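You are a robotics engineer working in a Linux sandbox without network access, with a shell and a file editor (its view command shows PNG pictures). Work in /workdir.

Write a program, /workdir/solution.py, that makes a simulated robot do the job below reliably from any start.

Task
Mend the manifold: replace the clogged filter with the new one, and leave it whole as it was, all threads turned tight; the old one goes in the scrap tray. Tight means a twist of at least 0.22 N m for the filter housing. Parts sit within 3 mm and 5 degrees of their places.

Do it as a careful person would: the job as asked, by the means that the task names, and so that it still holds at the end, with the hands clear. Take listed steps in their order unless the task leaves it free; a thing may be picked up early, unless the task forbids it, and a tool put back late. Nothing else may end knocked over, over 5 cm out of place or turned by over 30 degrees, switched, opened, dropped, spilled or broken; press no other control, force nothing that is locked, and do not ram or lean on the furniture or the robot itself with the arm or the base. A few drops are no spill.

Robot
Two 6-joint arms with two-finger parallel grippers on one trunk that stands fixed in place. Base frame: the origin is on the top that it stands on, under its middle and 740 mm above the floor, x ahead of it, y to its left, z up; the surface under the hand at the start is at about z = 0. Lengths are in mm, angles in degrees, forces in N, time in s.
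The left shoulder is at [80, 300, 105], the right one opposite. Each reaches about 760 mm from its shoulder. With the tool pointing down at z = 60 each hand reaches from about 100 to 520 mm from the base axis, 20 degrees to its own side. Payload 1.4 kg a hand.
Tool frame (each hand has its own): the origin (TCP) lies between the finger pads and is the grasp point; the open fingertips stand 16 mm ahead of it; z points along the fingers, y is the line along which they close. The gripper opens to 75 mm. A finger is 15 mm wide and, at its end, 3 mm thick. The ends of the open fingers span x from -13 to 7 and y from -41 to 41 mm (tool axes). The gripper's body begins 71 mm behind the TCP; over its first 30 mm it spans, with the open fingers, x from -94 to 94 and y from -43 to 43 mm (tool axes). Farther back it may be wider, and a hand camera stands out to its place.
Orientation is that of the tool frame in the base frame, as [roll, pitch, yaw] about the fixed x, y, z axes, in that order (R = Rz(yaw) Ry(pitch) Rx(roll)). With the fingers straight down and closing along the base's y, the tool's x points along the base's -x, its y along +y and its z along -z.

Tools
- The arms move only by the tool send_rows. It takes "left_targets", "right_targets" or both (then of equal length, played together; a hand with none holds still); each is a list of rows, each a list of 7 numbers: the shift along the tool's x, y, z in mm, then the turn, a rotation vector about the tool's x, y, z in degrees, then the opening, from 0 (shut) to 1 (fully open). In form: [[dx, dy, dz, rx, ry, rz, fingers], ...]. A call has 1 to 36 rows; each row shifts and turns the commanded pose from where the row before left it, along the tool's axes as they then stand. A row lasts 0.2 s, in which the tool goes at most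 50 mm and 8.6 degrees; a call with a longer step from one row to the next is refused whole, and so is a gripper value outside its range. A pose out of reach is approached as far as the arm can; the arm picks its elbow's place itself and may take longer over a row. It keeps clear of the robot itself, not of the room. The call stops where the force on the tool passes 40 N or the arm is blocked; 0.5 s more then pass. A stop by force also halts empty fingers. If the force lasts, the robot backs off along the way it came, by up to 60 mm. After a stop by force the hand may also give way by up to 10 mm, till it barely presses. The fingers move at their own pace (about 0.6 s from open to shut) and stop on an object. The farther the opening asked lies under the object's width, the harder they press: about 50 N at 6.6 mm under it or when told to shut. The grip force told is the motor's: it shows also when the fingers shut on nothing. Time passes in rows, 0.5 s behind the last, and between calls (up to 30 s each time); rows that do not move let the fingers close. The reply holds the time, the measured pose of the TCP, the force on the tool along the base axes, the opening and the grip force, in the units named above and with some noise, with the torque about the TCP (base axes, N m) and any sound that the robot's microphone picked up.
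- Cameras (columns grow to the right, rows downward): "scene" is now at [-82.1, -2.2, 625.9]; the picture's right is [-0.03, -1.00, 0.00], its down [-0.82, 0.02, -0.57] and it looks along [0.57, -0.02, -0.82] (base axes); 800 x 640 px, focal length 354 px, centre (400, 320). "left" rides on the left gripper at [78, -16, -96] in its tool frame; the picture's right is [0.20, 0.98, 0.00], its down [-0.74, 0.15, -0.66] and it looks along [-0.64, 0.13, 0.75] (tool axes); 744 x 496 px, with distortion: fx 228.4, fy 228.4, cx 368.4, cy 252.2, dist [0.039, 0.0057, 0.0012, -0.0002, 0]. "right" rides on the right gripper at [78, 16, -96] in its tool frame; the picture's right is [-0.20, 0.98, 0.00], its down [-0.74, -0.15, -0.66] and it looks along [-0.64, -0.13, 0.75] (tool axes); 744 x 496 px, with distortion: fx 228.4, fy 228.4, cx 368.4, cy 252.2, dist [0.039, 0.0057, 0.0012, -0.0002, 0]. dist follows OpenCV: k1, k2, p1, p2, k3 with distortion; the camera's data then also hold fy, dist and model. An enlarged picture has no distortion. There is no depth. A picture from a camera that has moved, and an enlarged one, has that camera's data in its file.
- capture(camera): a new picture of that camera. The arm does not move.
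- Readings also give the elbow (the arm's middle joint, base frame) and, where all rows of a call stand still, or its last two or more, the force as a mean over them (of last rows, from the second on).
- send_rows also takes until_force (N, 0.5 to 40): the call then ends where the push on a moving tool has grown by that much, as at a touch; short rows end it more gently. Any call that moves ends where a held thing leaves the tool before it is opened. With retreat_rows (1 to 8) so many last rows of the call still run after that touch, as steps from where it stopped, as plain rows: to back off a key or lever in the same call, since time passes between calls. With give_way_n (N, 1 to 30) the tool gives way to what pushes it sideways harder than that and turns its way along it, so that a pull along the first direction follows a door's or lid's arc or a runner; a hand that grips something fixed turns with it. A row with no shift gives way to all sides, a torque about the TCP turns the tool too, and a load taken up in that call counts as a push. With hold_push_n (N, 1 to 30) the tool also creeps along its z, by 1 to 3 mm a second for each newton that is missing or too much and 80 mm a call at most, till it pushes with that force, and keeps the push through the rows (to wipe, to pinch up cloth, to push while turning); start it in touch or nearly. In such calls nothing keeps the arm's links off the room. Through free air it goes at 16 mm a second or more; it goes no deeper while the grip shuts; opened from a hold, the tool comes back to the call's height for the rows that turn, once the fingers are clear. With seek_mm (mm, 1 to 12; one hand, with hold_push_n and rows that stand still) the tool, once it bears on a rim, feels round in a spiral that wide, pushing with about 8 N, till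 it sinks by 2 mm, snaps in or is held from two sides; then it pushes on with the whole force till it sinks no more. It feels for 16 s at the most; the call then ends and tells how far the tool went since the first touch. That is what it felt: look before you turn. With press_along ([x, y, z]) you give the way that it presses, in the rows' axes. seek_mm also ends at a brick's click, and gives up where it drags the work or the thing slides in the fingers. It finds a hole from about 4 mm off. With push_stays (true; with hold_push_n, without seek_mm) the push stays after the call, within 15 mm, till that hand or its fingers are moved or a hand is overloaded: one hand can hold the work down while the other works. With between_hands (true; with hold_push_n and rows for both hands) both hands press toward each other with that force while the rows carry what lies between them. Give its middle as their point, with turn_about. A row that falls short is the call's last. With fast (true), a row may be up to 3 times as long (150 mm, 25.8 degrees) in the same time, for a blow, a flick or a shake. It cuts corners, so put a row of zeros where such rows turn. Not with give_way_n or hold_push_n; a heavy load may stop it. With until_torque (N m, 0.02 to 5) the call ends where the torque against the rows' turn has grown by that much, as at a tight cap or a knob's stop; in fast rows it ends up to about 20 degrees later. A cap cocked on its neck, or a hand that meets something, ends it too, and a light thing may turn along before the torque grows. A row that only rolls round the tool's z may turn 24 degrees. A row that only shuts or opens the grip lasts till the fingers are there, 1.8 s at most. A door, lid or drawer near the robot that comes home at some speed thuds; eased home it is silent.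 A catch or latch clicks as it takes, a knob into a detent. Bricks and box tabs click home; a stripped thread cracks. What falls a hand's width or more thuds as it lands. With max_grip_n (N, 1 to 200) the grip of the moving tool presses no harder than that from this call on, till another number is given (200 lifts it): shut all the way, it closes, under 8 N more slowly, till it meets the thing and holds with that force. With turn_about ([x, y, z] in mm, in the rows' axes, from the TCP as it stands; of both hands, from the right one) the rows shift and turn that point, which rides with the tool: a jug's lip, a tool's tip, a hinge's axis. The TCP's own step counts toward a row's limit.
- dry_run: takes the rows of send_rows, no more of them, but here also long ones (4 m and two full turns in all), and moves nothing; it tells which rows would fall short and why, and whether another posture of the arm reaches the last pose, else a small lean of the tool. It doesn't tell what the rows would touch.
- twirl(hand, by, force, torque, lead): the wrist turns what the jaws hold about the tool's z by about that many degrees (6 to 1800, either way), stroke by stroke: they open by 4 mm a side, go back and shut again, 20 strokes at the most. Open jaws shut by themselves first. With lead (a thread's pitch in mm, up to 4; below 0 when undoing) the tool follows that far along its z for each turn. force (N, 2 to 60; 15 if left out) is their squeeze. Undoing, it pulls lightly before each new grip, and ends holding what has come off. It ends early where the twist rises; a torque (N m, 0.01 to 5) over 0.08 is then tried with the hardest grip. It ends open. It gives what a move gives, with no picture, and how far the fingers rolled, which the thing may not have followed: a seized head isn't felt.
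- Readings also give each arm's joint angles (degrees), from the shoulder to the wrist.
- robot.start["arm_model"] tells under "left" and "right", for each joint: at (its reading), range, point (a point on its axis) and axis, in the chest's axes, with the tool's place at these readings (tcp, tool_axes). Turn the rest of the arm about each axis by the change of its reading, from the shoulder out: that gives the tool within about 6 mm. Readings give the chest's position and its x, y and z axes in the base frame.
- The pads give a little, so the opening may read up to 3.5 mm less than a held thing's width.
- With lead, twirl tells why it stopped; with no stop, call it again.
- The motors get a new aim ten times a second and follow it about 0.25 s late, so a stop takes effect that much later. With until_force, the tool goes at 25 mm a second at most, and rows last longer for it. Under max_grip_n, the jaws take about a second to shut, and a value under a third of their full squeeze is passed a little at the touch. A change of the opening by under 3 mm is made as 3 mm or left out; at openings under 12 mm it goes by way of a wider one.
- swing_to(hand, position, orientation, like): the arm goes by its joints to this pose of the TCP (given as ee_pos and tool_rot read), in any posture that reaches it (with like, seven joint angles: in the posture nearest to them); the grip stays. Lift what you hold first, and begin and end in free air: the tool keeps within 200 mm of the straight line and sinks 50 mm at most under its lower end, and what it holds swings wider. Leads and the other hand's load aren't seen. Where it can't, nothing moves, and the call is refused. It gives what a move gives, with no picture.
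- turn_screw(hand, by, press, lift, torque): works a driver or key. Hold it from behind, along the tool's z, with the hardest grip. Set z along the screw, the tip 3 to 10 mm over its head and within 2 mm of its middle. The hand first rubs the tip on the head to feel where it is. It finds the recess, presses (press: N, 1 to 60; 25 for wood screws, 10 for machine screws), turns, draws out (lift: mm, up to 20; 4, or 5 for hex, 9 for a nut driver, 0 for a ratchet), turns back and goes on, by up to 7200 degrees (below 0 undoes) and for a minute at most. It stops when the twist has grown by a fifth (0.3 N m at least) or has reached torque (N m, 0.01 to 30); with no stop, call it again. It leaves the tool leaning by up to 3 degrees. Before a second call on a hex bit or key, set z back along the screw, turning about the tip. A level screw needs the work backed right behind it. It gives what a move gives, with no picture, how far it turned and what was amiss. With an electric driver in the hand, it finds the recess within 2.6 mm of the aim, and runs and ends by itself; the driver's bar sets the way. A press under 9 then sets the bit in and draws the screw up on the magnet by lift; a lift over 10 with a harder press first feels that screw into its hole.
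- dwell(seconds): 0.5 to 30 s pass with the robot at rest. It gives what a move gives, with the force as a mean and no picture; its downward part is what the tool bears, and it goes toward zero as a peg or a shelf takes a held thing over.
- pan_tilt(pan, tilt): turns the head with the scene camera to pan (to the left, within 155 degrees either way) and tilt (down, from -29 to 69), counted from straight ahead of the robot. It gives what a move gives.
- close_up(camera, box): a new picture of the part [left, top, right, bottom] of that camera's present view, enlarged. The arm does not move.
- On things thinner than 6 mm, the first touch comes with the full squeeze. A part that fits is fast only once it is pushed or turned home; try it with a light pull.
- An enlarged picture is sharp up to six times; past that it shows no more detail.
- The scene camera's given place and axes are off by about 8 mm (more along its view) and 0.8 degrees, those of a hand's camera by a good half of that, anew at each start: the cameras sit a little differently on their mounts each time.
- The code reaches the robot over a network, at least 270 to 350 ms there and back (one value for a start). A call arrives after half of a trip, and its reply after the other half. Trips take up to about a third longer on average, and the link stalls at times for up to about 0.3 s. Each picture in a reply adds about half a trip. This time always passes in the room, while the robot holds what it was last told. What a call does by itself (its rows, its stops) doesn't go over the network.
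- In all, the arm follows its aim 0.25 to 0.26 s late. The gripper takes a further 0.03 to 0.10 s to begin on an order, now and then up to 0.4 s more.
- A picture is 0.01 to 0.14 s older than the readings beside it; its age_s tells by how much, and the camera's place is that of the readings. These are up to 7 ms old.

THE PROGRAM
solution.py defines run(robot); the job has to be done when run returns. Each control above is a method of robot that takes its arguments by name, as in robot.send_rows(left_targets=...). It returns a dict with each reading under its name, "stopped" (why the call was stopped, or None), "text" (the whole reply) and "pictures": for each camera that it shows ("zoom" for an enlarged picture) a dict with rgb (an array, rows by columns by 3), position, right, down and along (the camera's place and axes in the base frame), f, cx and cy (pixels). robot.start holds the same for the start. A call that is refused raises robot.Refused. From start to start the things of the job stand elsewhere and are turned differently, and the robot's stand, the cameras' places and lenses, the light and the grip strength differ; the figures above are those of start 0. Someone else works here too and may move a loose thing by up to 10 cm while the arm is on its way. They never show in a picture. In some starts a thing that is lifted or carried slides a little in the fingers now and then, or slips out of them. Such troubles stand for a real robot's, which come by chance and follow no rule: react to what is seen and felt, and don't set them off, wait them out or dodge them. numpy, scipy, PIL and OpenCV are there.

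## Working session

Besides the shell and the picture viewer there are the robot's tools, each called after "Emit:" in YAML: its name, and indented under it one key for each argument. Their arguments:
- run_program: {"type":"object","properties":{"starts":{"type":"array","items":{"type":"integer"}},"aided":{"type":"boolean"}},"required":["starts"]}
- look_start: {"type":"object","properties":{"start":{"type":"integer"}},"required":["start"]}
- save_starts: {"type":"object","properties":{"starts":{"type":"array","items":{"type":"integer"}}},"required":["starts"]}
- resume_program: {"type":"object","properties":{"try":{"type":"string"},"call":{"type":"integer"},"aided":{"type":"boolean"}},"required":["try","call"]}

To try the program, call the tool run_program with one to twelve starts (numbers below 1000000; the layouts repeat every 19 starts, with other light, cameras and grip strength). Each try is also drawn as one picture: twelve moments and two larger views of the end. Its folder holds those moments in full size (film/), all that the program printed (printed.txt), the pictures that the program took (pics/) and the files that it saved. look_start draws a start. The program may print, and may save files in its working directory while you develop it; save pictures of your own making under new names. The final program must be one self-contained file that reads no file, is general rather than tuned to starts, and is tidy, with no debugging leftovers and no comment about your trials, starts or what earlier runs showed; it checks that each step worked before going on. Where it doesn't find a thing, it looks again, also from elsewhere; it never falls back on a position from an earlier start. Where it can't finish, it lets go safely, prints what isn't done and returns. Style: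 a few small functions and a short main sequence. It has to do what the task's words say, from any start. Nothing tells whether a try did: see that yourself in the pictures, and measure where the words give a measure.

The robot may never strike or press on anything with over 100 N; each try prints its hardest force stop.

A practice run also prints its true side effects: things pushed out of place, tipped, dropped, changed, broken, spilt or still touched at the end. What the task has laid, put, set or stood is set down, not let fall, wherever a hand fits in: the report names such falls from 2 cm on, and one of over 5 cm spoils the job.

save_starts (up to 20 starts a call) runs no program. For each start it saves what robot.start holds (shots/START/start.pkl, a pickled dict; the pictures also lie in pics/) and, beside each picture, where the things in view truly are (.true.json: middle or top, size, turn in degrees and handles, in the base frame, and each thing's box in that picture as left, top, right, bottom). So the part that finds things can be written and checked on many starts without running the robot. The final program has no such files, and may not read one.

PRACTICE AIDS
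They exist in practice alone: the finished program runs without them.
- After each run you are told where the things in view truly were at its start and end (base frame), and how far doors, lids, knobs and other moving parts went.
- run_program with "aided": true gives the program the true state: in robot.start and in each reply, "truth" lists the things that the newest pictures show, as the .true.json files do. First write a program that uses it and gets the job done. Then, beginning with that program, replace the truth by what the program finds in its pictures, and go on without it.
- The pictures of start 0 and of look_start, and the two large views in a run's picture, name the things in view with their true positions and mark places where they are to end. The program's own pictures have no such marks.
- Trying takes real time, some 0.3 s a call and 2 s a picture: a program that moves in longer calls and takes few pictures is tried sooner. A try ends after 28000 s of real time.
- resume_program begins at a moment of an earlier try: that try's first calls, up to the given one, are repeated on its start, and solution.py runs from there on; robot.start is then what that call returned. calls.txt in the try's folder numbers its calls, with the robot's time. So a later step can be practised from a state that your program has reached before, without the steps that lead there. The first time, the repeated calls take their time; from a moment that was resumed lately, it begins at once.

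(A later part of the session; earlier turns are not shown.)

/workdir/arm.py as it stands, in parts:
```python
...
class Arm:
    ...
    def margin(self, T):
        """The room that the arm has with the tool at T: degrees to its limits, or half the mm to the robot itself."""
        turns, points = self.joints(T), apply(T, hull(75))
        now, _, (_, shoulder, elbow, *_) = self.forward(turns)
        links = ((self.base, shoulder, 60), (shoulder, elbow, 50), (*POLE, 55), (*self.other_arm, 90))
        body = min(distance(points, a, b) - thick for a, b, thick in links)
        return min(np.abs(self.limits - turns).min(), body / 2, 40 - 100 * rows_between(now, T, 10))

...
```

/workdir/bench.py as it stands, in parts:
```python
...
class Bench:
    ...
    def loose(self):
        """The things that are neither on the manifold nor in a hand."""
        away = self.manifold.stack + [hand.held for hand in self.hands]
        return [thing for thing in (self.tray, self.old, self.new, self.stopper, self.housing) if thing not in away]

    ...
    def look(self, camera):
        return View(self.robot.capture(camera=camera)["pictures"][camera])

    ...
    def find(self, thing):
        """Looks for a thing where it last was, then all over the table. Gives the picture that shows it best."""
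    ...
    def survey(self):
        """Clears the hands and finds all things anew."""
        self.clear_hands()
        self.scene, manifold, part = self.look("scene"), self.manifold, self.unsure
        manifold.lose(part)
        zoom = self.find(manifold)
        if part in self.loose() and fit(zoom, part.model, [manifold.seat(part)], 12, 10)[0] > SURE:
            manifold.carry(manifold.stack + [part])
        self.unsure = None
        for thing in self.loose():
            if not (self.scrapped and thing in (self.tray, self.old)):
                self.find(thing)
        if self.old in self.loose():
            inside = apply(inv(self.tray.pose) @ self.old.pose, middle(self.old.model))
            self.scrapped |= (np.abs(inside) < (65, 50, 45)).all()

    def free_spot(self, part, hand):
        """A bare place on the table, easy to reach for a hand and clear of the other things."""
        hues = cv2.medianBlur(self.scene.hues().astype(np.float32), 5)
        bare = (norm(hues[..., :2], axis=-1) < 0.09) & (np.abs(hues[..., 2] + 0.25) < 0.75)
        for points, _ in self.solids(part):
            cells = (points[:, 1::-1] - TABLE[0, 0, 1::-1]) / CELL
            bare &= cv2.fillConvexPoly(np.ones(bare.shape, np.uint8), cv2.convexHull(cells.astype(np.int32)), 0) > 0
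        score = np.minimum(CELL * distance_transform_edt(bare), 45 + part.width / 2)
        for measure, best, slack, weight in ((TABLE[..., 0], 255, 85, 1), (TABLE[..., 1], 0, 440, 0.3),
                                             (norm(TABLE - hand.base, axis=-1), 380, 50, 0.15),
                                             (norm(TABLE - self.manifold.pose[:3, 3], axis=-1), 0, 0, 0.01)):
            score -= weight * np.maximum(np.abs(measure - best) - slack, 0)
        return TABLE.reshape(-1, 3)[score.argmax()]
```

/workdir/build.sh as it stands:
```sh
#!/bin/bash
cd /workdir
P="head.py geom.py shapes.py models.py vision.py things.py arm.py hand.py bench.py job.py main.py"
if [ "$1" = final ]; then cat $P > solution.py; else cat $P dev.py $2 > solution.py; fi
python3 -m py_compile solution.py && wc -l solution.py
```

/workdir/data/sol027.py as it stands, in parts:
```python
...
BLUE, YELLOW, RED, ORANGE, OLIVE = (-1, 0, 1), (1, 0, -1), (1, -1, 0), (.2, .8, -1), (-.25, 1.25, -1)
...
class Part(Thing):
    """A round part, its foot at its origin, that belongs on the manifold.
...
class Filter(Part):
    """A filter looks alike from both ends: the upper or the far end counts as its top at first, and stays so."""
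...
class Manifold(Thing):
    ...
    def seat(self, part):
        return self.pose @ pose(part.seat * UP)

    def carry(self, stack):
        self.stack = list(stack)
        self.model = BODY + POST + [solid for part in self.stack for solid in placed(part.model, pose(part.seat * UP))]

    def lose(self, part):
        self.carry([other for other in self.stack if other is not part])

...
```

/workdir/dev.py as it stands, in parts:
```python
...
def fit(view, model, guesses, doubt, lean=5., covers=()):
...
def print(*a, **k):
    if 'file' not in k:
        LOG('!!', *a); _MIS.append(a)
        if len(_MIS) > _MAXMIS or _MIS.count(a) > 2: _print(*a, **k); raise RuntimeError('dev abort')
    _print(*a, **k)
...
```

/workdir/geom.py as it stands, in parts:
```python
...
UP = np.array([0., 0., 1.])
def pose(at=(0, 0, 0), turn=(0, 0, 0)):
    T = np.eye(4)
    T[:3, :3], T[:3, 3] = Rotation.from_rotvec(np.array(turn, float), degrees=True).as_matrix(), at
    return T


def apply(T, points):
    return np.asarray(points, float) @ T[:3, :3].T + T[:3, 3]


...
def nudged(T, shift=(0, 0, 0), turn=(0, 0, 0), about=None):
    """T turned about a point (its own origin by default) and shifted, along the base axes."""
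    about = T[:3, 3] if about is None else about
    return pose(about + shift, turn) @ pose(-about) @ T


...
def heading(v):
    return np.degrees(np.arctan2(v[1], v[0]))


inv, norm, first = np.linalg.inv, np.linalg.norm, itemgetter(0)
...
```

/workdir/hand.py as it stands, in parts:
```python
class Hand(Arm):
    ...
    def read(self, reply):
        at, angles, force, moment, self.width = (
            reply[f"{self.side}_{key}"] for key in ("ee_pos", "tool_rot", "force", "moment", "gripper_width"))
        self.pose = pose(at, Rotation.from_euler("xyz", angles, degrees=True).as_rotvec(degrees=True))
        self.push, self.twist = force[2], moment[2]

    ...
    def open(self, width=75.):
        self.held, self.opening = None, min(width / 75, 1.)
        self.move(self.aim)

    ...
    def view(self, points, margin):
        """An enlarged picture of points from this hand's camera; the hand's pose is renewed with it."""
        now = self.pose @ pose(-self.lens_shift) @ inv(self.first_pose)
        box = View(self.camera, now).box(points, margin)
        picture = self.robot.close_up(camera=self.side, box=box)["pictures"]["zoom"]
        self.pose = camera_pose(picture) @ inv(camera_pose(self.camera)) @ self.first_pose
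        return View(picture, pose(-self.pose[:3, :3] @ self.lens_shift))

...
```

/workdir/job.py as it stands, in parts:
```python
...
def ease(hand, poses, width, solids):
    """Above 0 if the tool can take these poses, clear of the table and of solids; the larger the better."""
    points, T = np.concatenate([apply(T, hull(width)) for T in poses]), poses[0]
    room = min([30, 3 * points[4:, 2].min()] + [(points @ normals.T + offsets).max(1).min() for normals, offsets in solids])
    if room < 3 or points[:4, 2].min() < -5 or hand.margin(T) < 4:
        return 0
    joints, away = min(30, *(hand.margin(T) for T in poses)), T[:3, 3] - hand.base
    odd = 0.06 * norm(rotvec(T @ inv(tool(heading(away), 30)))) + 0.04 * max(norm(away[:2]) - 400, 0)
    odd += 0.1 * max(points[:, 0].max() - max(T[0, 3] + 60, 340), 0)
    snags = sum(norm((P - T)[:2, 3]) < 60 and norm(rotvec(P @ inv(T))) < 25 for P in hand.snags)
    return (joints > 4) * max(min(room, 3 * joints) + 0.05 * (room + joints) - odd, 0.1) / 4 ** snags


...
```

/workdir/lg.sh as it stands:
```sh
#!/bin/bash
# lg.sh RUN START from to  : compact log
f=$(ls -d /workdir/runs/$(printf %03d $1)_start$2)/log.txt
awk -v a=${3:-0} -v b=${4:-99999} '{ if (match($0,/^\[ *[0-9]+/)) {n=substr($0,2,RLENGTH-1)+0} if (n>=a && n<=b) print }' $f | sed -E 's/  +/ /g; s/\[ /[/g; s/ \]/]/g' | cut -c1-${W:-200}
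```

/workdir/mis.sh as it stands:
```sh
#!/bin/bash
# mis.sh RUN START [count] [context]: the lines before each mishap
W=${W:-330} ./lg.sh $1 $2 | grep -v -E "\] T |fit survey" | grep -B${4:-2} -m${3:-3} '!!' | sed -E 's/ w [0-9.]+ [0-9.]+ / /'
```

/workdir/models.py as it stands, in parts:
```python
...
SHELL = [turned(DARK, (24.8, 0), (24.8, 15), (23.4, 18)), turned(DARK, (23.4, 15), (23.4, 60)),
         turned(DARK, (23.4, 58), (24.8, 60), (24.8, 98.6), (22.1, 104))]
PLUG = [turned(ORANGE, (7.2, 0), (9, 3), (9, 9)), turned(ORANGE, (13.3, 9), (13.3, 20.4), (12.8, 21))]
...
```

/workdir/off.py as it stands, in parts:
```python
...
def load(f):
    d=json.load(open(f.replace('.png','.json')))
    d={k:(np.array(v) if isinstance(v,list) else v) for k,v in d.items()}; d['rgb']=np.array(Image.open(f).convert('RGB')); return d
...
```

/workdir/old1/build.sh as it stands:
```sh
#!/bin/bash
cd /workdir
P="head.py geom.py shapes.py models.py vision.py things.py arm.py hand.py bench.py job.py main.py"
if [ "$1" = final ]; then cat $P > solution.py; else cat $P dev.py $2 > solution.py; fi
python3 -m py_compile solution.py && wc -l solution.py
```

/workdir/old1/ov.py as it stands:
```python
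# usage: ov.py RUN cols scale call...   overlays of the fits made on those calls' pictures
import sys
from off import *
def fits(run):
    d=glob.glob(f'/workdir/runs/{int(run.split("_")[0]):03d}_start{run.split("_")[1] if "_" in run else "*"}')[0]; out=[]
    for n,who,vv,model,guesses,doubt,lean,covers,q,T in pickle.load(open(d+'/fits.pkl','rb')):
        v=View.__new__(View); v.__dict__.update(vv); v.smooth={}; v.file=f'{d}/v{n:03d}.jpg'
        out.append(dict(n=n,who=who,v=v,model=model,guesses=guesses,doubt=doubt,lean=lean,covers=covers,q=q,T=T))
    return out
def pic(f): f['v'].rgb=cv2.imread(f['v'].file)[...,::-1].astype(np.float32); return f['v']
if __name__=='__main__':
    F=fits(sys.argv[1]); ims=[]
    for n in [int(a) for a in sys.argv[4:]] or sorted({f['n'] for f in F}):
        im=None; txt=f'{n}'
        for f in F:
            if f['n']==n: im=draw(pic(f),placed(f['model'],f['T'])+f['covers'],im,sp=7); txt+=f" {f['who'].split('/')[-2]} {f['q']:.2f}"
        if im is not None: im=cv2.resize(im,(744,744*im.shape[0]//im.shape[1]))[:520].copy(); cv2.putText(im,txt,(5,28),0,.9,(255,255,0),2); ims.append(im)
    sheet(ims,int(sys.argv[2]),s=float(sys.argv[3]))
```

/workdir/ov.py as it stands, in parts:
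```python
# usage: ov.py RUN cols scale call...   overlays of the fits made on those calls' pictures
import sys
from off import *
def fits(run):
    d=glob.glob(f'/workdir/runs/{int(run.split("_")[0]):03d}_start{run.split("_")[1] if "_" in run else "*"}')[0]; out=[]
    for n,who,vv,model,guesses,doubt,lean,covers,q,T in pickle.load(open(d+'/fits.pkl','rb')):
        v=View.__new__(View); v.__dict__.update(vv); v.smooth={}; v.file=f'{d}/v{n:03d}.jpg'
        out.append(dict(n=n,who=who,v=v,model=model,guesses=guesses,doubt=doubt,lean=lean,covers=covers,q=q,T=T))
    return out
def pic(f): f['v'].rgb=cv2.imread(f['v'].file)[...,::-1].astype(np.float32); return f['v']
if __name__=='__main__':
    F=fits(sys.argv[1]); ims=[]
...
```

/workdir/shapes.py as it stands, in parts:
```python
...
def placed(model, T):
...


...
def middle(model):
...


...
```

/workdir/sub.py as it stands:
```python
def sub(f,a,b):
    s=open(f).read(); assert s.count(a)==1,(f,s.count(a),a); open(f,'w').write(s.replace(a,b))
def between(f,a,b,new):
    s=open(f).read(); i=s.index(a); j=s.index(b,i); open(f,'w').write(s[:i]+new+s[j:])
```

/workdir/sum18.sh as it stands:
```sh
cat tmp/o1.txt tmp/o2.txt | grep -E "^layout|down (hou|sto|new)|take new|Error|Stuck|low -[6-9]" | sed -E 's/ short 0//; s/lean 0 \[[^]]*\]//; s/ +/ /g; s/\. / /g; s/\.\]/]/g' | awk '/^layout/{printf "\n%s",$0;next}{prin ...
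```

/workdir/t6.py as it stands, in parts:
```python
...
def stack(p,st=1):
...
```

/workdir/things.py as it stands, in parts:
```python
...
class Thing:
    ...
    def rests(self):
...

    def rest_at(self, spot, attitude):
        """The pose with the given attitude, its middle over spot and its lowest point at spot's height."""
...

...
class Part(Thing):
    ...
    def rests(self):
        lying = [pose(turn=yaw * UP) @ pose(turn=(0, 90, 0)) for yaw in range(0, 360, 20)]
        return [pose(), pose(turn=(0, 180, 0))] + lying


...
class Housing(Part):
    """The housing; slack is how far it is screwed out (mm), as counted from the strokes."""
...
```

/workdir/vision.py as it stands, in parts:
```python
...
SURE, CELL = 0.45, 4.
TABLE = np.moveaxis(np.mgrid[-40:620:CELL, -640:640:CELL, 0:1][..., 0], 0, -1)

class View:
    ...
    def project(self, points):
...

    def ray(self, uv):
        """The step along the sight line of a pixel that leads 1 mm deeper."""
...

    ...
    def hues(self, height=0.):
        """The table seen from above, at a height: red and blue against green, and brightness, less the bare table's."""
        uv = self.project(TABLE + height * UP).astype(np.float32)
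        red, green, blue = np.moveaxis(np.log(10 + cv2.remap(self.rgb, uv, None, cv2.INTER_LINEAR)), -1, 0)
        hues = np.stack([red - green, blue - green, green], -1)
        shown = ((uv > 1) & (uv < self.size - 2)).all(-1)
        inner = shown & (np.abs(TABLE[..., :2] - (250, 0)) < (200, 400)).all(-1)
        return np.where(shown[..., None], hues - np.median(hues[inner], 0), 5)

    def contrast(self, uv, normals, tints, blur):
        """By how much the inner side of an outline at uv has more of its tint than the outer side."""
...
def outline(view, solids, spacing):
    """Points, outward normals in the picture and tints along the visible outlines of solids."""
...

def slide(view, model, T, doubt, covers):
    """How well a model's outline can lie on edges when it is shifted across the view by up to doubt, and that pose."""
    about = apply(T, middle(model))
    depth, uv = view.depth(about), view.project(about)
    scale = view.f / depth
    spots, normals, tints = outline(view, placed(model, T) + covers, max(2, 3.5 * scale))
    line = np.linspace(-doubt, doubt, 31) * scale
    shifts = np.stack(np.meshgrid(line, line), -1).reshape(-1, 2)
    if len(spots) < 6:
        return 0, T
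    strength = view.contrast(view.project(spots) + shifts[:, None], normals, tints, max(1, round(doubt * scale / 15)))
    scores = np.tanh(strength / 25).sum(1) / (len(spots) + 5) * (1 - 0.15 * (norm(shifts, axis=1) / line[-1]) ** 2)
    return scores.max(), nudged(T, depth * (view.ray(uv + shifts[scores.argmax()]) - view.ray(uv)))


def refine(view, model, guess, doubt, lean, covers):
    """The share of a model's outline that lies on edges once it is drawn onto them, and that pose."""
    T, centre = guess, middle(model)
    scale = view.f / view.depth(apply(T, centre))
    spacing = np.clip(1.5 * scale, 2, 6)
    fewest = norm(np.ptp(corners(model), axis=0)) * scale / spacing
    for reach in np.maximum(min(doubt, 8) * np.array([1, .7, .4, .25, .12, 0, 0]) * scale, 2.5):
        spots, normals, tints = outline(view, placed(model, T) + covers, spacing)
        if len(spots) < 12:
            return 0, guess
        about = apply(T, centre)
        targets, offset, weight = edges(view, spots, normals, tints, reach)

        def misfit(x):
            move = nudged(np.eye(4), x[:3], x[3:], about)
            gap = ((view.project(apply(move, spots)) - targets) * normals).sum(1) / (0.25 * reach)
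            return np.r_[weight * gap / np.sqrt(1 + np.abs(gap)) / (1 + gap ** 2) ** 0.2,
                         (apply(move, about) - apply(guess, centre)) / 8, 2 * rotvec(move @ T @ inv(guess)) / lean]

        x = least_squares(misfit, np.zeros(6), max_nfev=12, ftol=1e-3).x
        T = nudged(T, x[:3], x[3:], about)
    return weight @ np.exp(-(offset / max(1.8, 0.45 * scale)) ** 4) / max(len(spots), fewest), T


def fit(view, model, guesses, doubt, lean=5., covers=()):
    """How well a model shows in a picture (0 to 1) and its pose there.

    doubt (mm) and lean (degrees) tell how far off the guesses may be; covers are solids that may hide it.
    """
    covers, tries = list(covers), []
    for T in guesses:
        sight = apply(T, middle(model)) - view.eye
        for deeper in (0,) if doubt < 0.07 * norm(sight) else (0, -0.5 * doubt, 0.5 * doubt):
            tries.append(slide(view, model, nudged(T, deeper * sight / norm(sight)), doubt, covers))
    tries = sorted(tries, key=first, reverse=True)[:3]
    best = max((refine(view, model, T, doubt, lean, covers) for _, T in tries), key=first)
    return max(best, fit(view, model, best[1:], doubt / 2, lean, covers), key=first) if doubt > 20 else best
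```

```bash
cd /workdir && mkdir -p old3 && cp head.py geom.py shapes.py models.py vision.py things.py arm.py hand.py bench.py job.py main.py dev.py old3/ && python3 - <<'EOF'
from sub import *
between('vision.py','def slide(','def refine(','''def slide(view, model, T, doubt, covers, bands):
    """How well a model's outline can lie on edges when it is shifted across the view by up to doubt, and that pose.

    The strip along the outline is split into bands; with many, only sharp edges count, and a shadow's do not.
    """
    about = apply(T, middle(model))
    depth, uv = view.depth(about), view.project(about)
    scale = view.f / depth
    spots, normals, tints = outline(view, placed(model, T) + covers, max(2, 3.5 * scale))
    line, blur = np.linspace(-doubt, doubt, 31) * scale, doubt * scale / 15 / bands
    shifts = np.stack(np.meshgrid(line, line), -1).reshape(-1, 2)
    if len(spots) < 6:
        return 0, T
    pixels = view.project(spots) + shifts[:, None]
    strength = np.max([view.contrast(pixels + 1.5 * (k - bands // 2) * blur * normals, normals, tints, max(1, round(blur)))
                       for k in range(bands)], 0)
    scores = np.tanh(strength / (27 - 2 * bands)).sum(1) / (len(spots) + 5) * (1 - 0.15 * (norm(shifts, axis=1) / line[-1]) ** 2)
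    return scores.max(), nudged(T, depth * (view.ray(uv + shifts[scores.argmax()]) - view.ray(uv)))


''')
sub('vision.py','np.maximum(min(doubt, 8) * np.array','np.maximum(doubt * np.array')
s=open('vision.py').read(); i=s.index('    covers, tries = list(covers), []')
open('vision.py','w').write(s[:i]+'''    covers, starts, best = list(covers), [], (0, guesses[0])
    for T in guesses:
        sight = apply(T, middle(model)) - view.eye
        depths = (0,) if doubt < 0.07 * norm(sight) else (0, -0.5 * doubt, 0.5 * doubt)
        starts += [nudged(T, deeper * sight / norm(sight)) for deeper in depths]
    for bands, reach in ((1, 8), (5, 4)):
        if best[0] < SURE + 0.15:
            tries = sorted((slide(view, model, T, doubt, covers, bands) for T in starts), key=first, reverse=True)
            best = max(best, *(refine(view, model, T, min(doubt, reach), lean, covers) for _, T in tries[:3]), key=first)
    return max(best, fit(view, model, best[1:], doubt / 2, lean, covers), key=first) if doubt > 20 else best
''')
sub('things.py','range(0, 360, 20)]','range(0, 360, 12)]')
EOF
cat > t26.py <<'EOF'
from ov import *
import time
F=fits('27_0'); H=Housing()
for f in F:
    if 348<f['n']<414 and len(f['guesses'])>1 and (f['n'] in (351,361,395,405,413,376,367,389,360,362,379,352) ):
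        t0=time.time(); v=pic(f); spot=apply(f['guesses'][0],52*UP)*[1,1,0]
        q,T=fit(v,SHELL,[H.rest_at(spot,r) for r in H.rests()],42,10)
        print(f['n'],f"{f['q']:.2f} > {q:.2f}",apply(T,52*UP).round(),(T[:3,2]*57).round(),round(heading(T[:3,2])),round(time.time()-t0,1))
EOF
python3 t26.py
```

```text
351 0.24 > 0.61 [154. 111.  18.] [18. 54. -1.] 71 3.2
352 0.30 > 0.28 [260. 540.  47.] [-9. -7. 56.] -142 3.5
360 0.34 > 0.33 [244. 520.  33.] [-54.  13. -14.] 167 3.4
361 0.21 > 0.63 [154. 111.  19.] [18. 54. -0.] 72 3.1
362 0.29 > 0.29 [406. 461.  39.] [-42. -34. -18.] -141 3.1
367 0.44 > 0.45 [316. 552.  -1.] [56. -7.  4.] -7 6.3
376 0.44 > 0.43 [597. 162.  -8.] [44. 37.  2.] 40 2.9
379 0.17 > 0.20 [286. 288.  26.] [-19.  53.   5.] 110 3.2
389 0.38 > 0.38 [ 332. -194.   21.] [-23.  51.  -8.] 114 6.3
395 0.22 > 0.63 [154. 112.  19.] [18. 54. -1.] 72 2.8
405 0.22 > 0.64 [154. 112.  18.] [18. 54. -1.] 71 3.1
413 0.73 > 0.54 [ 615. -112.  -10.] [54.  8. 16.] 9 6.6
```

```bash
cd /workdir && cat > t27.py <<'EOF'
# does the scene picture tell what is on top of the manifold?
from ov import *
import sys,re
P=dict(hou=Housing(),sto=Part("stopper", PLUG, (0.75, -0.65, -0.3), 26, seat=127, stops=(150, 142), hold=22, bite=9, squeeze=20),old=Filter("old filter", OLIVE, OLIVE, (0.09, -0.24, -0.25), 34),new=Filter("new filter", BLUE, None, (-0.22, 0.42, -0.1), 20))
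R=[]
for run in sys.argv[2:]:
    d=glob.glob(f'/workdir/runs/{int(run.split("_")[0]):03d}_start{run.split("_")[1]}')[0]
    S=[(int(m[1]),eval(m[2]),m[3]) for m in re.finditer(r'\[ *(\d+) +[\d.]+\] == survey (\[.*?\]) unsure (\w+)',open(d+'/log.txt').read())]
    for f in fits(run):
        if len(f['model'])>9 and f['who'].endswith('survey/find') and f['q']>.55:
            n,st,un=[s for s in S if s[0]<f['n']][-1]
            if un!='None': continue
            v=pic(f); R.append((tuple(s[:3] for s in st),[fit(v,p.model,[f['T']@pose(p.seat*UP)],12,10)[0] for p in P.values()])); v.rgb=None; v.smooth={}
pickle.dump(R,open(f'tmp/{sys.argv[1]}.pkl','wb'))
EOF
(python3 t27.py r1 27_7 27_14 27_8 26_5 & python3 t27.py r2 27_17 27_4 27_0; wait); python3 - <<'EOF'
import pickle,numpy as np
R=sum((pickle.load(open(f'/workdir/tmp/{k}.pkl','rb')) for k in('r1','r2')),[])
print('hou sto old new')
for key in sorted({r[0] for r in R}):
    X=np.array([r[1] for r in R if r[0]==key]); print(key,len(X),' | '.join(f'{a:.2f}-{b:.2f}' for a,b in zip(X.min(0),X.max(0))))
EOF
```

```text
hou sto old new
() 8 0.09-0.33 | 0.03-0.16 | 0.09-0.14 | 0.05-0.15
('new',) 6 0.18-0.24 | 0.19-0.26 | 0.22-0.34 | 0.84-0.93
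('new', 'sto') 7 0.17-0.26 | 0.91-0.99 | 0.36-0.49 | 0.39-0.44
('new', 'sto', 'hou') 10 0.61-0.88 | 0.10-0.19 | 0.05-0.15 | 0.07-0.19
('old',) 7 0.17-0.24 | 0.32-0.53 | 0.55-0.70 | 0.28-0.67
('old', 'sto') 7 0.19-0.26 | 0.85-0.94 | 0.39-0.51 | 0.12-0.24
('old', 'sto', 'hou') 7 0.67-0.89 | 0.06-0.18 | 0.06-0.17 | 0.08-0.17
```

```bash
cd /workdir && python3 - <<'EOF'
from sub import *
sub('vision.py','np.mgrid[-40:620:CELL, -640:640:CELL, 0:1]','np.mgrid[20:470:CELL, -500:500:CELL, 0:1]')
sub('vision.py','''        inner = shown & (np.abs(TABLE[..., :2] - (250, 0)) < (200, 400)).all(-1)
        return np.where(shown[..., None], hues - np.median(hues[inner], 0), 5)''','''        return np.where(shown[..., None], hues - np.median(hues[shown | ~shown.any()], 0), 5)''')
sub('arm.py','(*self.other_arm, 90)','(*self.other_arm, 130)')
sub('job.py','return (joints > 4) * max(','return (joints > 4 and snags < 2) * max(')
sub('bench.py','''(norm(TABLE - hand.base, axis=-1), 380, 50, 0.15),
''','''(norm(TABLE - hand.base, axis=-1), 380, 50, 0.15),
                                             (norm(TABLE - hand.other_arm[0], axis=-1), 770, 500, 0.5),
''')
between('bench.py','''        self.scene, manifold, part = self.look("scene")''','''        for thing in self.loose():
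            if not (self.scrapped''','''        self.scene, manifold = self.look("scene"), self.manifold
        manifold.lose(self.unsure)
        zoom = self.find(manifold)
        if self.unsure:
            parts = manifold.stack + [self.unsure] * (self.unsure in self.loose())
            scores = [fit(zoom, part.model, [manifold.seat(part)], 12, 10)[0] for part in parts]
            manifold.carry(parts[:np.argmax([SURE, *scores])])
        self.unsure = None
''')
EOF
./build.sh dev && (python3 t18.py 0 1 2 3 4 5 6 7 8 9 > tmp/o1.txt 2>&1 & python3 t18.py 10 11 12 13 14 15 16 17 18 > tmp/o2.txt 2>&1; wait); ./sum18.sh | cut -c1-330
```

```text
1203 solution.pybash: ./sum18.sh: Permission denied
```

```bash
cd /workdir && bash sum18.sh | cut -c1-300
```

```text
layout 0 [260 -93] | housing [172 32] az1 m23 | H 6 low -64 | stopper [316 44] az75 m30 | H 5 low -62 | take new r [ 283 -228 68] az-58 m11 | H 6 low -60 | H 7 low -72
layout 1 [285 37] | housing [168 -52] az1 m27 | stopper [340 180] az24 m8 | H 5 low -81 | take new r [ 286 -190 68] az44 m10
layout 2 [337 93] | housing [216 -4] az-1 m22 | stopper [340 -44] az-2 m23 | H 6 low -76 | take new r [ 287 -262 68] az-60 m11
layout 3 [326 -27] | housing [184 8] az4 m20 | stopper [208 -76] az77 m15 | H 5 low -70 | take new r [ 332 -240 68] az18 m10
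layout 4 [270 34] | housing [340 440] az-3 m16 | stopper [ 336 -116] az-2 m12 | H 5 low -84 | take new r [ 233 -288 68] az-74 m6 | H 6 low -77
layout 5 [154 -64] | housing [340 -80] az2 m25 | stopper [ 340 -168] az-34 m11 | H 5 low -67 | take new r [ 291 -302 68] az60 m11
layout 6 [315 9] | housing [184 56] az1 m30 | stopper [176 -56] az97 m7 | H -1 low -93 | H 5 low -65 | take new r [ 295 -260 68] az60 m12
layout 7 [187 30] | housing [308 -28] az-19 m32 | stopper [328 56] az-38 m24 | H 5 low -84 | take new r [ 266 -151 68] az44 m11
layout 8 [188 -11] | housing [ 332 -108] az-3 m20 | stopper [336 0] az-9 m30 | H 5 low -62 | take new r [ 443 -248 20] az-12 t15 m35 | new [226 127 14] lean 90 [271 99 20] az-94 t15 m13 | H 5 low -92 | take new r [277 95 19] az87 m19 | new [256 108] az-61 t60 m13 | take new l [255 112 59] az-36 m10
layout 9 [256 39] | housing [ 340 -440] az3 m16 | stopper [340 144] az13 m10 | H 5 low -73 | take new r [ 388 -230 68] az-2 m20
layout 10 [315 23] | housing [172 -60] az1 m30 | stopper [180 56] az-56 m6 | H 5 low -70 | take new r [ 337 -255 68] az-19 m11 | H 1 low -82 | H 1 low -93
layout 11 [243 -4] | housing [340 440] az-3 m16 | stopper [ 340 -140] az10 m10 | take new r [ 309 -311 68] az-48 m11
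layout 12 [244 -9] | housing [320 124] az2 m16 | stopper [ 340 -128] az0 m11 | H 6 low -70 | take new r [ 431 -218 59] az-3 m29
layout 13 [327 -41] | housing [244 84] az-0 m40 | stopper [180 8] az3 m11 | H 5 low -67 | take new r [ 358 -259 68] az2 m13
layout 14 [249 37] | housing [ 340 -440] az3 m16 | stopper [340 -60] az-1 m20 | H 5 low -86 | take new r [ 320 -244 68] az-32 m10
layout 15 [194 -83] | housing [300 52] az-2 m22 | stopper [340 440] az-27 m10 | take new r [ 309 -325 68] az-44 m10
layout 16 [273 22] | housing [340 440] az-3 m16 | stopper [ 336 -116] az-2 m12 | H 5 low -81 | take new r [ 389 -218 19] az-6 m13 | new [ 329 -473 14] lean 90 [ 345 -424 19] az96 m12 | take new r [ 348 -416 19] az-86 m23 | new [ 340 -440] az72 t60 m24 | take new r [ 336 -438 59] az-3 m13
layout 17 [277 -17] | housing [ 340 -440] az3 m16 | stopper [168 52] az-1 m20 | H 5 low -84 | take new r [ 342 -198 68] az0 m13
layout 18 [211 31] | housing [332 -92] az19 m23 | stopper [ 340 -440] az27 m10 | H 6 low -81 | take new r [ 247 -215 68] az-74 m11 | H 7 low -63
```

```bash
cd /workdir && sed -i 's/np.mgrid\[20:470:CELL/np.mgrid[20:540:CELL/' vision.py && ./build.sh dev && cp solution.py data/sol028.py
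```

```text
1203 solution.py
```

Emit:
run_program:
  starts: [0,8,16,20,21,22,25,28,29,30,31,34]
  aided: true

```text
start 0: the program ran to its end; ended at 834 s after 512 calls; force stops 0; side effects: none; picture: runs/028_start0/film.png
truly, at the start (base frame, mm): sprayer manifold middle [260.0, -93.0, 61.0], turned -114.0 degrees; new filter middle [286.0, -231.0, 44.0], turned -134.0 degrees; filter housing middle [260.0, -93.0, 104.0], turned -114.0 degrees; scrap tray inside top [282.0, 189.0, 4.0], turned -62.0 degrees; sprayer leaflet middle [503.0, -183.0, 133.0], turned -88.0 degrees; sprayer parts board middle [262.0, -326.0, 12.0], turned -80.0 degrees; scrap tray middle [282.0, 189.0, 15.0], turned -62.0 degrees
truly, at the end (base frame, mm): sprayer manifold middle [260.0, -94.0, 61.0], turned -114.0 degrees; filter housing middle [260.0, -94.0, 104.0], turned -60.0 degrees; clogged filter middle [279.0, 204.0, 17.0], turned 148.0 degrees; scrap tray inside top [282.0, 189.0, 4.0], turned -62.0 degrees; sprayer parts board middle [262.0, -326.0, 12.0], turned -80.0 degrees; scrap tray middle [282.0, 189.0, 15.0], turned -62.0 degrees; sprayer leaflet middle [503.0, -183.0, 133.0], turned -88.0 degrees
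The manifold is mended.

start 8: the program ran to its end; ended at 988 s after 640 calls; force stops 0; side effects: none; picture: runs/028_start8/film.png
truly, at the start (base frame, mm): sprayer manifold middle [188.0, -11.0, 61.0], turned -114.0 degrees; new filter middle [425.0, -247.0, 13.0], turned -94.0 degrees; filter housing middle [188.0, -11.0, 104.0], turned -114.0 degrees; scrap tray inside top [374.0, 225.0, 4.0], turned -68.0 degrees; scrap tray middle [374.0, 225.0, 15.0], turned -68.0 degrees; sprayer parts board middle [279.0, -285.0, 12.0], turned -93.0 degrees; sprayer leaflet middle [587.0, 4.0, 133.0], turned -93.0 degrees
truly, at the end (base frame, mm): sprayer manifold middle [190.0, -14.0, 61.0], turned -112.0 degrees; filter housing middle [190.0, -14.0, 104.0], turned -157.0 degrees; clogged filter middle [380.0, 228.0, 17.0], turned 158.0 degrees; scrap tray inside top [374.0, 225.0, 4.0], turned -68.0 degrees; sprayer parts board middle [279.0, -285.0, 12.0], turned -93.0 degrees; scrap tray middle [374.0, 225.0, 15.0], turned -68.0 degrees
The manifold is mended.

start 16: the program ran to its end; ended at 916 s after 560 calls; force stops 0; side effects: none; picture: runs/028_start16/film.png
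truly, at the start (base frame, mm): sprayer manifold middle [273.0, 22.0, 61.0], turned -73.0 degrees; new filter middle [372.0, -220.0, 13.0], turned -82.0 degrees; filter housing middle [273.0, 22.0, 104.0], turned -73.0 degrees; scrap tray inside top [244.0, 232.0, 4.0], turned -110.0 degrees; sprayer parts board middle [241.0, -273.0, 12.0], turned -84.0 degrees; scrap tray middle [244.0, 232.0, 15.0], turned -110.0 degrees; sprayer leaflet middle [523.0, 125.0, 133.0], turned -83.0 degrees
truly, at the end (base frame, mm): sprayer manifold middle [273.0, 22.0, 61.0], turned -73.0 degrees; filter housing middle [273.0, 22.0, 104.0], turned -115.0 degrees; clogged filter middle [243.0, 220.0, 17.0], turned -19.0 degrees; scrap tray inside top [244.0, 232.0, 4.0], turned -110.0 degrees; sprayer parts board middle [239.0, -274.0, 12.0], turned -84.0 degrees; scrap tray middle [244.0, 232.0, 15.0], turned -110.0 degrees; laser level switch middle [320.0, -820.0, 147.0], turned to -10.0 degrees (shut -10.0, open 10.0); laser level middle [320.0, -820.0, 95.0], turned 90.0 degrees; sprayer leaflet middle [523.0, 125.0, 133.0], turned -83.0 degrees
truly, parts that move: laser level switch turns from -10 (shut) to 10 (open) degrees: -10 at the start, -10 to -10 on the way, -10 at the end; pendulum lock turns from -10 (shut) to 10 (open) degrees: -10 at the start, -10 to -10 on the way, -10 at the end
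Looking again: the right hand was held up.
The manifold is mended.

start 20: the program ran to its end; ended at 783 s after 476 calls; force stops 0; side effects: none; picture: runs/028_start20/film.png
truly, at the start (base frame, mm): sprayer manifold middle [285.0, 37.0, 61.0], turned -78.0 degrees; new filter middle [287.0, -186.0, 44.0], turned 151.0 degrees; filter housing middle [285.0, 37.0, 104.0], turned -78.0 degrees; scrap tray inside top [259.0, 319.0, 4.0], turned -61.0 degrees; sprayer parts board middle [273.0, -275.0, 12.0], turned -79.0 degrees; scrap tray middle [259.0, 319.0, 15.0], turned -61.0 degrees; sprayer leaflet middle [526.0, -34.0, 133.0], turned -89.0 degrees
truly, at the end (base frame, mm): sprayer manifold middle [285.0, 37.0, 61.0], turned -78.0 degrees; filter housing middle [285.0, 37.0, 104.0], turned -78.0 degrees; clogged filter middle [258.0, 330.0, 17.0], turned 172.0 degrees; scrap tray inside top [259.0, 319.0, 4.0], turned -61.0 degrees; scrap tray middle [259.0, 319.0, 15.0], turned -61.0 degrees; sprayer parts board middle [273.0, -275.0, 12.0], turned -79.0 degrees; laser level switch middle [320.0, -820.0, 147.0], turned to -10.0 degrees (shut -10.0, open 10.0); laser level middle [320.0, -820.0, 95.0], turned 90.0 degrees
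truly, parts that move: laser level switch turns from -10 (shut) to 10 (open) degrees: -10 at the start, -10 to -10 on the way, -10 at the end; pendulum lock turns from -10 (shut) to 10 (open) degrees: -10 at the start, -10 to -10 on the way, -10 at the end
The manifold is mended.

start 21: the program ran to its end; ended at 888 s after 500 calls; force stops 0; side effects: none; picture: runs/028_start21/film.png
truly, at the start (base frame, mm): sprayer manifold middle [337.0, 93.0, 61.0], turned -149.0 degrees; new filter middle [290.0, -265.0, 44.0], turned -154.0 degrees; filter housing middle [337.0, 93.0, 104.0], turned -149.0 degrees; scrap tray inside top [310.0, 329.0, 4.0], turned -66.0 degrees; scrap tray middle [310.0, 329.0, 15.0], turned -66.0 degrees; sprayer parts board middle [272.0, -213.0, 12.0], turned -105.0 degrees; sprayer leaflet middle [573.0, 110.0, 133.0], turned -96.0 degrees
truly, at the end (base frame, mm): sprayer manifold middle [337.0, 93.0, 61.0], turned -149.0 degrees; filter housing middle [337.0, 93.0, 104.0], turned 161.0 degrees; clogged filter middle [316.0, 340.0, 17.0], turned -178.0 degrees; scrap tray inside top [310.0, 329.0, 4.0], turned -66.0 degrees; scrap tray middle [310.0, 329.0, 15.0], turned -66.0 degrees; sprayer parts board middle [272.0, -213.0, 12.0], turned -105.0 degrees; laser level switch middle [370.0, -770.0, 147.0], turned to -10.0 degrees (shut -10.0, open 10.0); laser level middle [370.0, -770.0, 95.0], turned 90.0 degrees
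truly, parts that move: laser level switch turns from -10 (shut) to 10 (open) degrees: -10 at the start, -10 to -10 on the way, -10 at the end; pendulum lock turns from -10 (shut) to 10 (open) degrees: -10 at the start, -10 to -10 on the way, -10 at the end
The manifold is mended.

start 22: the program ran to its end; ended at 820 s after 497 calls; force stops 0; side effects: none; picture: runs/028_start22/film.png
truly, at the start (base frame, mm): sprayer manifold middle [326.0, -27.0, 61.0], turned -81.0 degrees; new filter middle [336.0, -238.0, 44.0], turned 118.0 degrees; filter housing middle [326.0, -27.0, 104.0], turned -81.0 degrees; scrap tray inside top [274.0, 265.0, 4.0], turned -79.0 degrees; sprayer parts board middle [318.0, -305.0, 12.0], turned -103.0 degrees; scrap tray middle [274.0, 265.0, 15.0], turned -79.0 degrees; sprayer leaflet middle [581.0, -23.0, 133.0], turned -83.0 degrees
truly, at the end (base frame, mm): sprayer manifold middle [326.0, -27.0, 61.0], turned -81.0 degrees; filter housing middle [326.0, -27.0, 104.0], turned -67.0 degrees; clogged filter middle [272.0, 266.0, 17.0], turned 166.0 degrees; scrap tray inside top [274.0, 265.0, 4.0], turned -79.0 degrees; sprayer parts board middle [318.0, -305.0, 12.0], turned -103.0 degrees; scrap tray middle [274.0, 265.0, 15.0], turned -79.0 degrees; laser level switch middle [370.0, -870.0, 147.0], turned to -10.0 degrees (shut -10.0, open 10.0)
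truly, parts that move: laser level switch turns from -10 (shut) to 10 (open) degrees: -10 at the start, -10 to -10 on the way, -10 at the end
The manifold is mended.

start 25: the program ran to its end; ended at 850 s after 498 calls; force stops 0; side effects: none; picture: runs/028_start25/film.png
truly, at the start (base frame, mm): sprayer manifold middle [315.0, 9.0, 61.0], turned -133.0 degrees; new filter middle [296.0, -256.0, 44.0], turned 159.0 degrees; filter housing middle [315.0, 9.0, 104.0], turned -133.0 degrees; scrap tray inside top [378.0, 243.0, 4.0], turned -95.0 degrees; scrap tray middle [378.0, 243.0, 15.0], turned -95.0 degrees; sprayer parts board middle [308.0, -266.0, 12.0], turned -126.0 degrees; sprayer leaflet middle [587.0, -104.0, 133.0], turned -92.0 degrees
truly, at the end (base frame, mm): sprayer manifold middle [316.0, 5.0, 61.0], turned -130.0 degrees; filter housing middle [316.0, 5.0, 104.0], turned -89.0 degrees; clogged filter middle [375.0, 230.0, 17.0], turned 0.0 degrees; scrap tray inside top [378.0, 243.0, 4.0], turned -95.0 degrees; sprayer parts board middle [308.0, -266.0, 12.0], turned -126.0 degrees; scrap tray middle [378.0, 243.0, 15.0], turned -95.0 degrees
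truly, parts that move: laser level switch turns from -10 (shut) to 10 (open) degrees: -10 at the start, -10 to -10 on the way, -10 at the end
The manifold is mended.

start 28: the program ran to its end; ended at 830 s after 490 calls; force stops 0; side effects: none; picture: runs/028_start28/film.png
truly, at the start (base frame, mm): sprayer manifold middle [256.0, 39.0, 61.0], turned -62.0 degrees; new filter middle [392.0, -229.0, 44.0], turned 159.0 degrees; filter housing middle [256.0, 39.0, 104.0], turned -62.0 degrees; scrap tray inside top [327.0, 295.0, 4.0], turned -83.0 degrees; scrap tray middle [327.0, 295.0, 15.0], turned -83.0 degrees; sprayer parts board middle [316.0, -211.0, 12.0], turned -89.0 degrees; sprayer leaflet middle [558.0, 64.0, 133.0], turned -93.0 degrees
truly, at the end (base frame, mm): sprayer manifold middle [256.0, 39.0, 61.0], turned -62.0 degrees; filter housing middle [256.0, 39.0, 104.0], turned -16.0 degrees; clogged filter middle [327.0, 289.0, 17.0], turned 7.0 degrees; scrap tray inside top [327.0, 295.0, 4.0], turned -83.0 degrees; scrap tray middle [327.0, 295.0, 15.0], turned -83.0 degrees; sprayer parts board middle [316.0, -211.0, 12.0], turned -89.0 degrees; laser level switch middle [370.0, -770.0, 147.0], turned to -10.0 degrees (shut -10.0, open 10.0); laser level middle [370.0, -770.0, 95.0], turned 90.0 degrees
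truly, parts that move: laser level switch turns from -10 (shut) to 10 (open) degrees: -10 at the start, -10 to -10 on the way, -10 at the end
The manifold is mended.

start 29: the program ran to its end; ended at 811 s after 499 calls; force stops 0; side effects: none; picture: runs/028_start29/film.png
truly, at the start (base frame, mm): sprayer manifold middle [315.0, 23.0, 61.0], turned -130.0 degrees; new filter middle [341.0, -256.0, 44.0], turned 39.0 degrees; filter housing middle [315.0, 23.0, 104.0], turned -130.0 degrees; scrap tray inside top [349.0, 258.0, 4.0], turned -66.0 degrees; scrap tray middle [349.0, 258.0, 15.0], turned -66.0 degrees; sprayer parts board middle [338.0, -318.0, 12.0], turned -113.0 degrees; sprayer leaflet middle [568.0, 50.0, 133.0], turned -88.0 degrees
truly, at the end (base frame, mm): sprayer manifold middle [314.0, 24.0, 61.0], turned -129.0 degrees; filter housing middle [314.0, 24.0, 104.0], turned -158.0 degrees; clogged filter middle [348.0, 271.0, 17.0], turned 165.0 degrees; scrap tray inside top [349.0, 258.0, 4.0], turned -66.0 degrees; sprayer parts board middle [338.0, -318.0, 12.0], turned -113.0 degrees; scrap tray middle [349.0, 258.0, 15.0], turned -66.0 degrees
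The manifold is mended.

start 30: the program ran to its end; ended at 783 s after 474 calls; force stops 0; side effects: none; picture: runs/028_start30/film.png
truly, at the start (base frame, mm): sprayer manifold middle [243.0, -4.0, 61.0], turned -100.0 degrees; new filter middle [312.0, -314.0, 44.0], turned -137.0 degrees; filter housing middle [243.0, -4.0, 104.0], turned -100.0 degrees; scrap tray inside top [326.0, 204.0, 4.0], turned -120.0 degrees; scrap tray middle [326.0, 204.0, 15.0], turned -120.0 degrees; sprayer parts board middle [276.0, -322.0, 12.0], turned -75.0 degrees; sprayer leaflet middle [556.0, -79.0, 133.0], turned -88.0 degrees
truly, at the end (base frame, mm): sprayer manifold middle [243.0, -4.0, 61.0], turned -100.0 degrees; filter housing middle [243.0, -4.0, 104.0], turned -85.0 degrees; clogged filter middle [332.0, 220.0, 17.0], turned 158.0 degrees; scrap tray inside top [326.0, 204.0, 4.0], turned -120.0 degrees; sprayer parts board middle [276.0, -322.0, 12.0], turned -75.0 degrees; scrap tray middle [326.0, 204.0, 15.0], turned -120.0 degrees; laser level switch middle [370.0, -870.0, 147.0], turned to -10.0 degrees (shut -10.0, open 10.0)
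truly, parts that move: laser level switch turns from -10 (shut) to 10 (open) degrees: -10 at the start, -10 to -10 on the way, -10 at the end
The manifold is mended.

start 31: the program ran to its end; ended at 823 s after 498 calls; force stops 0; side effects: none; picture: runs/028_start31/film.png
truly, at the start (base frame, mm): sprayer manifold middle [244.0, -9.0, 61.0], turned -71.0 degrees; new filter middle [435.0, -217.0, 35.0], turned -96.0 degrees; filter housing middle [244.0, -9.0, 104.0], turned -71.0 degrees; scrap tray inside top [342.0, 261.0, 4.0], turned -97.0 degrees; scrap tray middle [342.0, 261.0, 15.0], turned -97.0 degrees; sprayer parts board middle [287.0, -312.0, 12.0], turned -97.0 degrees; sprayer leaflet middle [584.0, -74.0, 133.0], turned -91.0 degrees
truly, at the end (base frame, mm): sprayer manifold middle [243.0, -9.0, 61.0], turned -71.0 degrees; filter housing middle [243.0, -9.0, 104.0], turned -86.0 degrees; clogged filter middle [349.0, 246.0, 17.0], turned -2.0 degrees; scrap tray inside top [342.0, 261.0, 4.0], turned -97.0 degrees; sprayer parts board middle [287.0, -312.0, 12.0], turned -97.0 degrees; scrap tray middle [342.0, 261.0, 15.0], turned -97.0 degrees
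truly, parts that move: laser level switch turns from -10 (shut) to 10 (open) degrees: -10 at the start, -10 to -10 on the way, -10 at the end
The manifold is mended.

start 34: the program ran to its end; ended at 865 s after 555 calls; force stops 0; side effects: none; picture: runs/028_start34/film.png
truly, at the start (base frame, mm): sprayer manifold middle [194.0, -83.0, 61.0], turned -90.0 degrees; new filter middle [312.0, -328.0, 44.0], turned 16.0 degrees; filter housing middle [194.0, -83.0, 104.0], turned -90.0 degrees; scrap tray inside top [335.0, 209.0, 4.0], turned -100.0 degrees; scrap tray middle [335.0, 209.0, 15.0], turned -100.0 degrees; sprayer parts board middle [255.0, -315.0, 12.0], turned -104.0 degrees; sprayer leaflet middle [551.0, -98.0, 133.0], turned -91.0 degrees
truly, at the end (base frame, mm): sprayer manifold middle [194.0, -84.0, 61.0], turned -90.0 degrees; filter housing middle [194.0, -84.0, 104.0], turned -61.0 degrees; clogged filter middle [335.0, 216.0, 17.0], turned 156.0 degrees; scrap tray inside top [335.0, 209.0, 4.0], turned -100.0 degrees; sprayer parts board middle [255.0, -315.0, 12.0], turned -104.0 degrees; scrap tray middle [335.0, 209.0, 15.0], turned -100.0 degrees
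Looking again: the housing slipped out of the fingers.
The manifold is mended.
```

```bash
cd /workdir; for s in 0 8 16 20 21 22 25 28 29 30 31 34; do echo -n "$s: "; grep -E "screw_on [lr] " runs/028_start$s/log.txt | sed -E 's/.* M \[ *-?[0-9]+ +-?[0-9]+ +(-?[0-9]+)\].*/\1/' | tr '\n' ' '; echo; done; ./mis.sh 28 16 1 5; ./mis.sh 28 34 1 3
```

```text
0: 9 7 7 10 6 10 4 12 10 13 5 4 -1 13 9 15 -26 33 36 37 43 89 31 
8: 13 12 6 11 13 10 10 10 11 8 0 13 4 8 7 -20 26 28 39 46 40 34 61 -2 
16: 8 9 7 7 7 6 4 6 8 10 6 6 8 8 7 -28 33 36 33 30 34 40 37 46 102 43 
20: 8 7 8 8 8 -1 8 10 8 11 6 10 4 5 6 10 -27 32 42 39 81 14 
21: 6 7 10 13 10 11 11 15 13 6 10 5 7 11 8 -18 28 37 44 43 46 61 -8 
22: 3 7 9 5 9 9 4 4 1 6 5 8 7 10 7 9 -11 28 39 45 34 98 37 
25: 8 7 6 6 12 4 9 12 5 6 7 8 11 8 10 5 -20 27 36 37 40 41 51 32 41 69 22 
28: 6 12 7 7 5 9 7 6 8 11 5 11 8 7 5 -18 23 28 25 12 28 41 43 37 53 60 10 
29: 2 7 6 5 10 11 11 6 3 12 9 4 12 12 4 8 -28 30 36 41 44 46 99 56 
30: 6 7 10 5 5 5 7 12 5 12 6 4 3 8 7 13 -13 35 38 40 45 93 26 
31: 7 11 13 13 12 13 13 12 10 12 12 13 9 9 8 -15 34 33 45 42 45 37 62 -12 
34: 6 10 -5 8 3 5 13 5 2 -2 5 9 3 10 2 5 -25 31 40 39 40 88 28 
[221 385.2] set_aside/take/reach r [390.7 -216.6 57.1] e [-3.3 -2.7 -8.2] [-0.4 1.2 0.1] F [-0.4 0.4 -1.5] M [1 -1 0] 
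[222 385.2] fit take/see_held/see filter q=0.76 d=5 [374.5 -219.8 51.9] moved [0.6 0.3 0.2] axis [56.1 11.5 1.5]
[223 387.8] set_down/go_over/travel r [394.6 -215.6 168.5] e [0.6 -1.7 -7.3] [-0.4 0.7 0.2] F [-1.3 0. -1.1] M [4 -4 3] 
[224 393.6] set_down/go_over/travel r [335.1 154.6 26.4] e [-13.6 -23.9 -0.8] [-4.9 2. -3.6] F [-0.9 -0.9 3.6] M [-7 -7 -5] ["right hand out of reach, approached as far as the arm can: row 24 (row 24: the arm can't take that pose from this posture; short by 26.0 mm and 6.0 degrees)"]
[225 394.7] go_over/travel/held_up r [334.8 154.8 26.7] e [-0.3 0.2 0.3] [0. -0.1 -0.] F [-0.9 -0.1 4.2] M [-7 -3 -4] 
[225 394.7] !! Looking again: the right hand was held up.
[361 546.4] put_on/take/shut_on r [347.2 -101.5 68.2] e [-0.6 2.4 0.8] [0.2 0.1 0.6] F [0.8 0.4 0.1] M [1 3 0] 
[362 547.8] put_on/take/reach r [339.7 -107. 88.9] e [-7.5 -2.5 -13.1] [-1.2 2.1 0.5] F [0.1 0.9 -3.5] M [2 -3 1] 
[363 549.5] put_on/take/reach r [355.8 -97.1 114.3] e [1.8 2.5 -1.6] [0.2 -0.4 0.4] F [-0.4 0.1 -0.6] M [-2 -5 -1] ['stopped in row 2 (right hand): the held thing left the tool; the commanded pose is now the measured one']
[363 549.5] !! Looking again: the housing slipped out of the fingers.
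```

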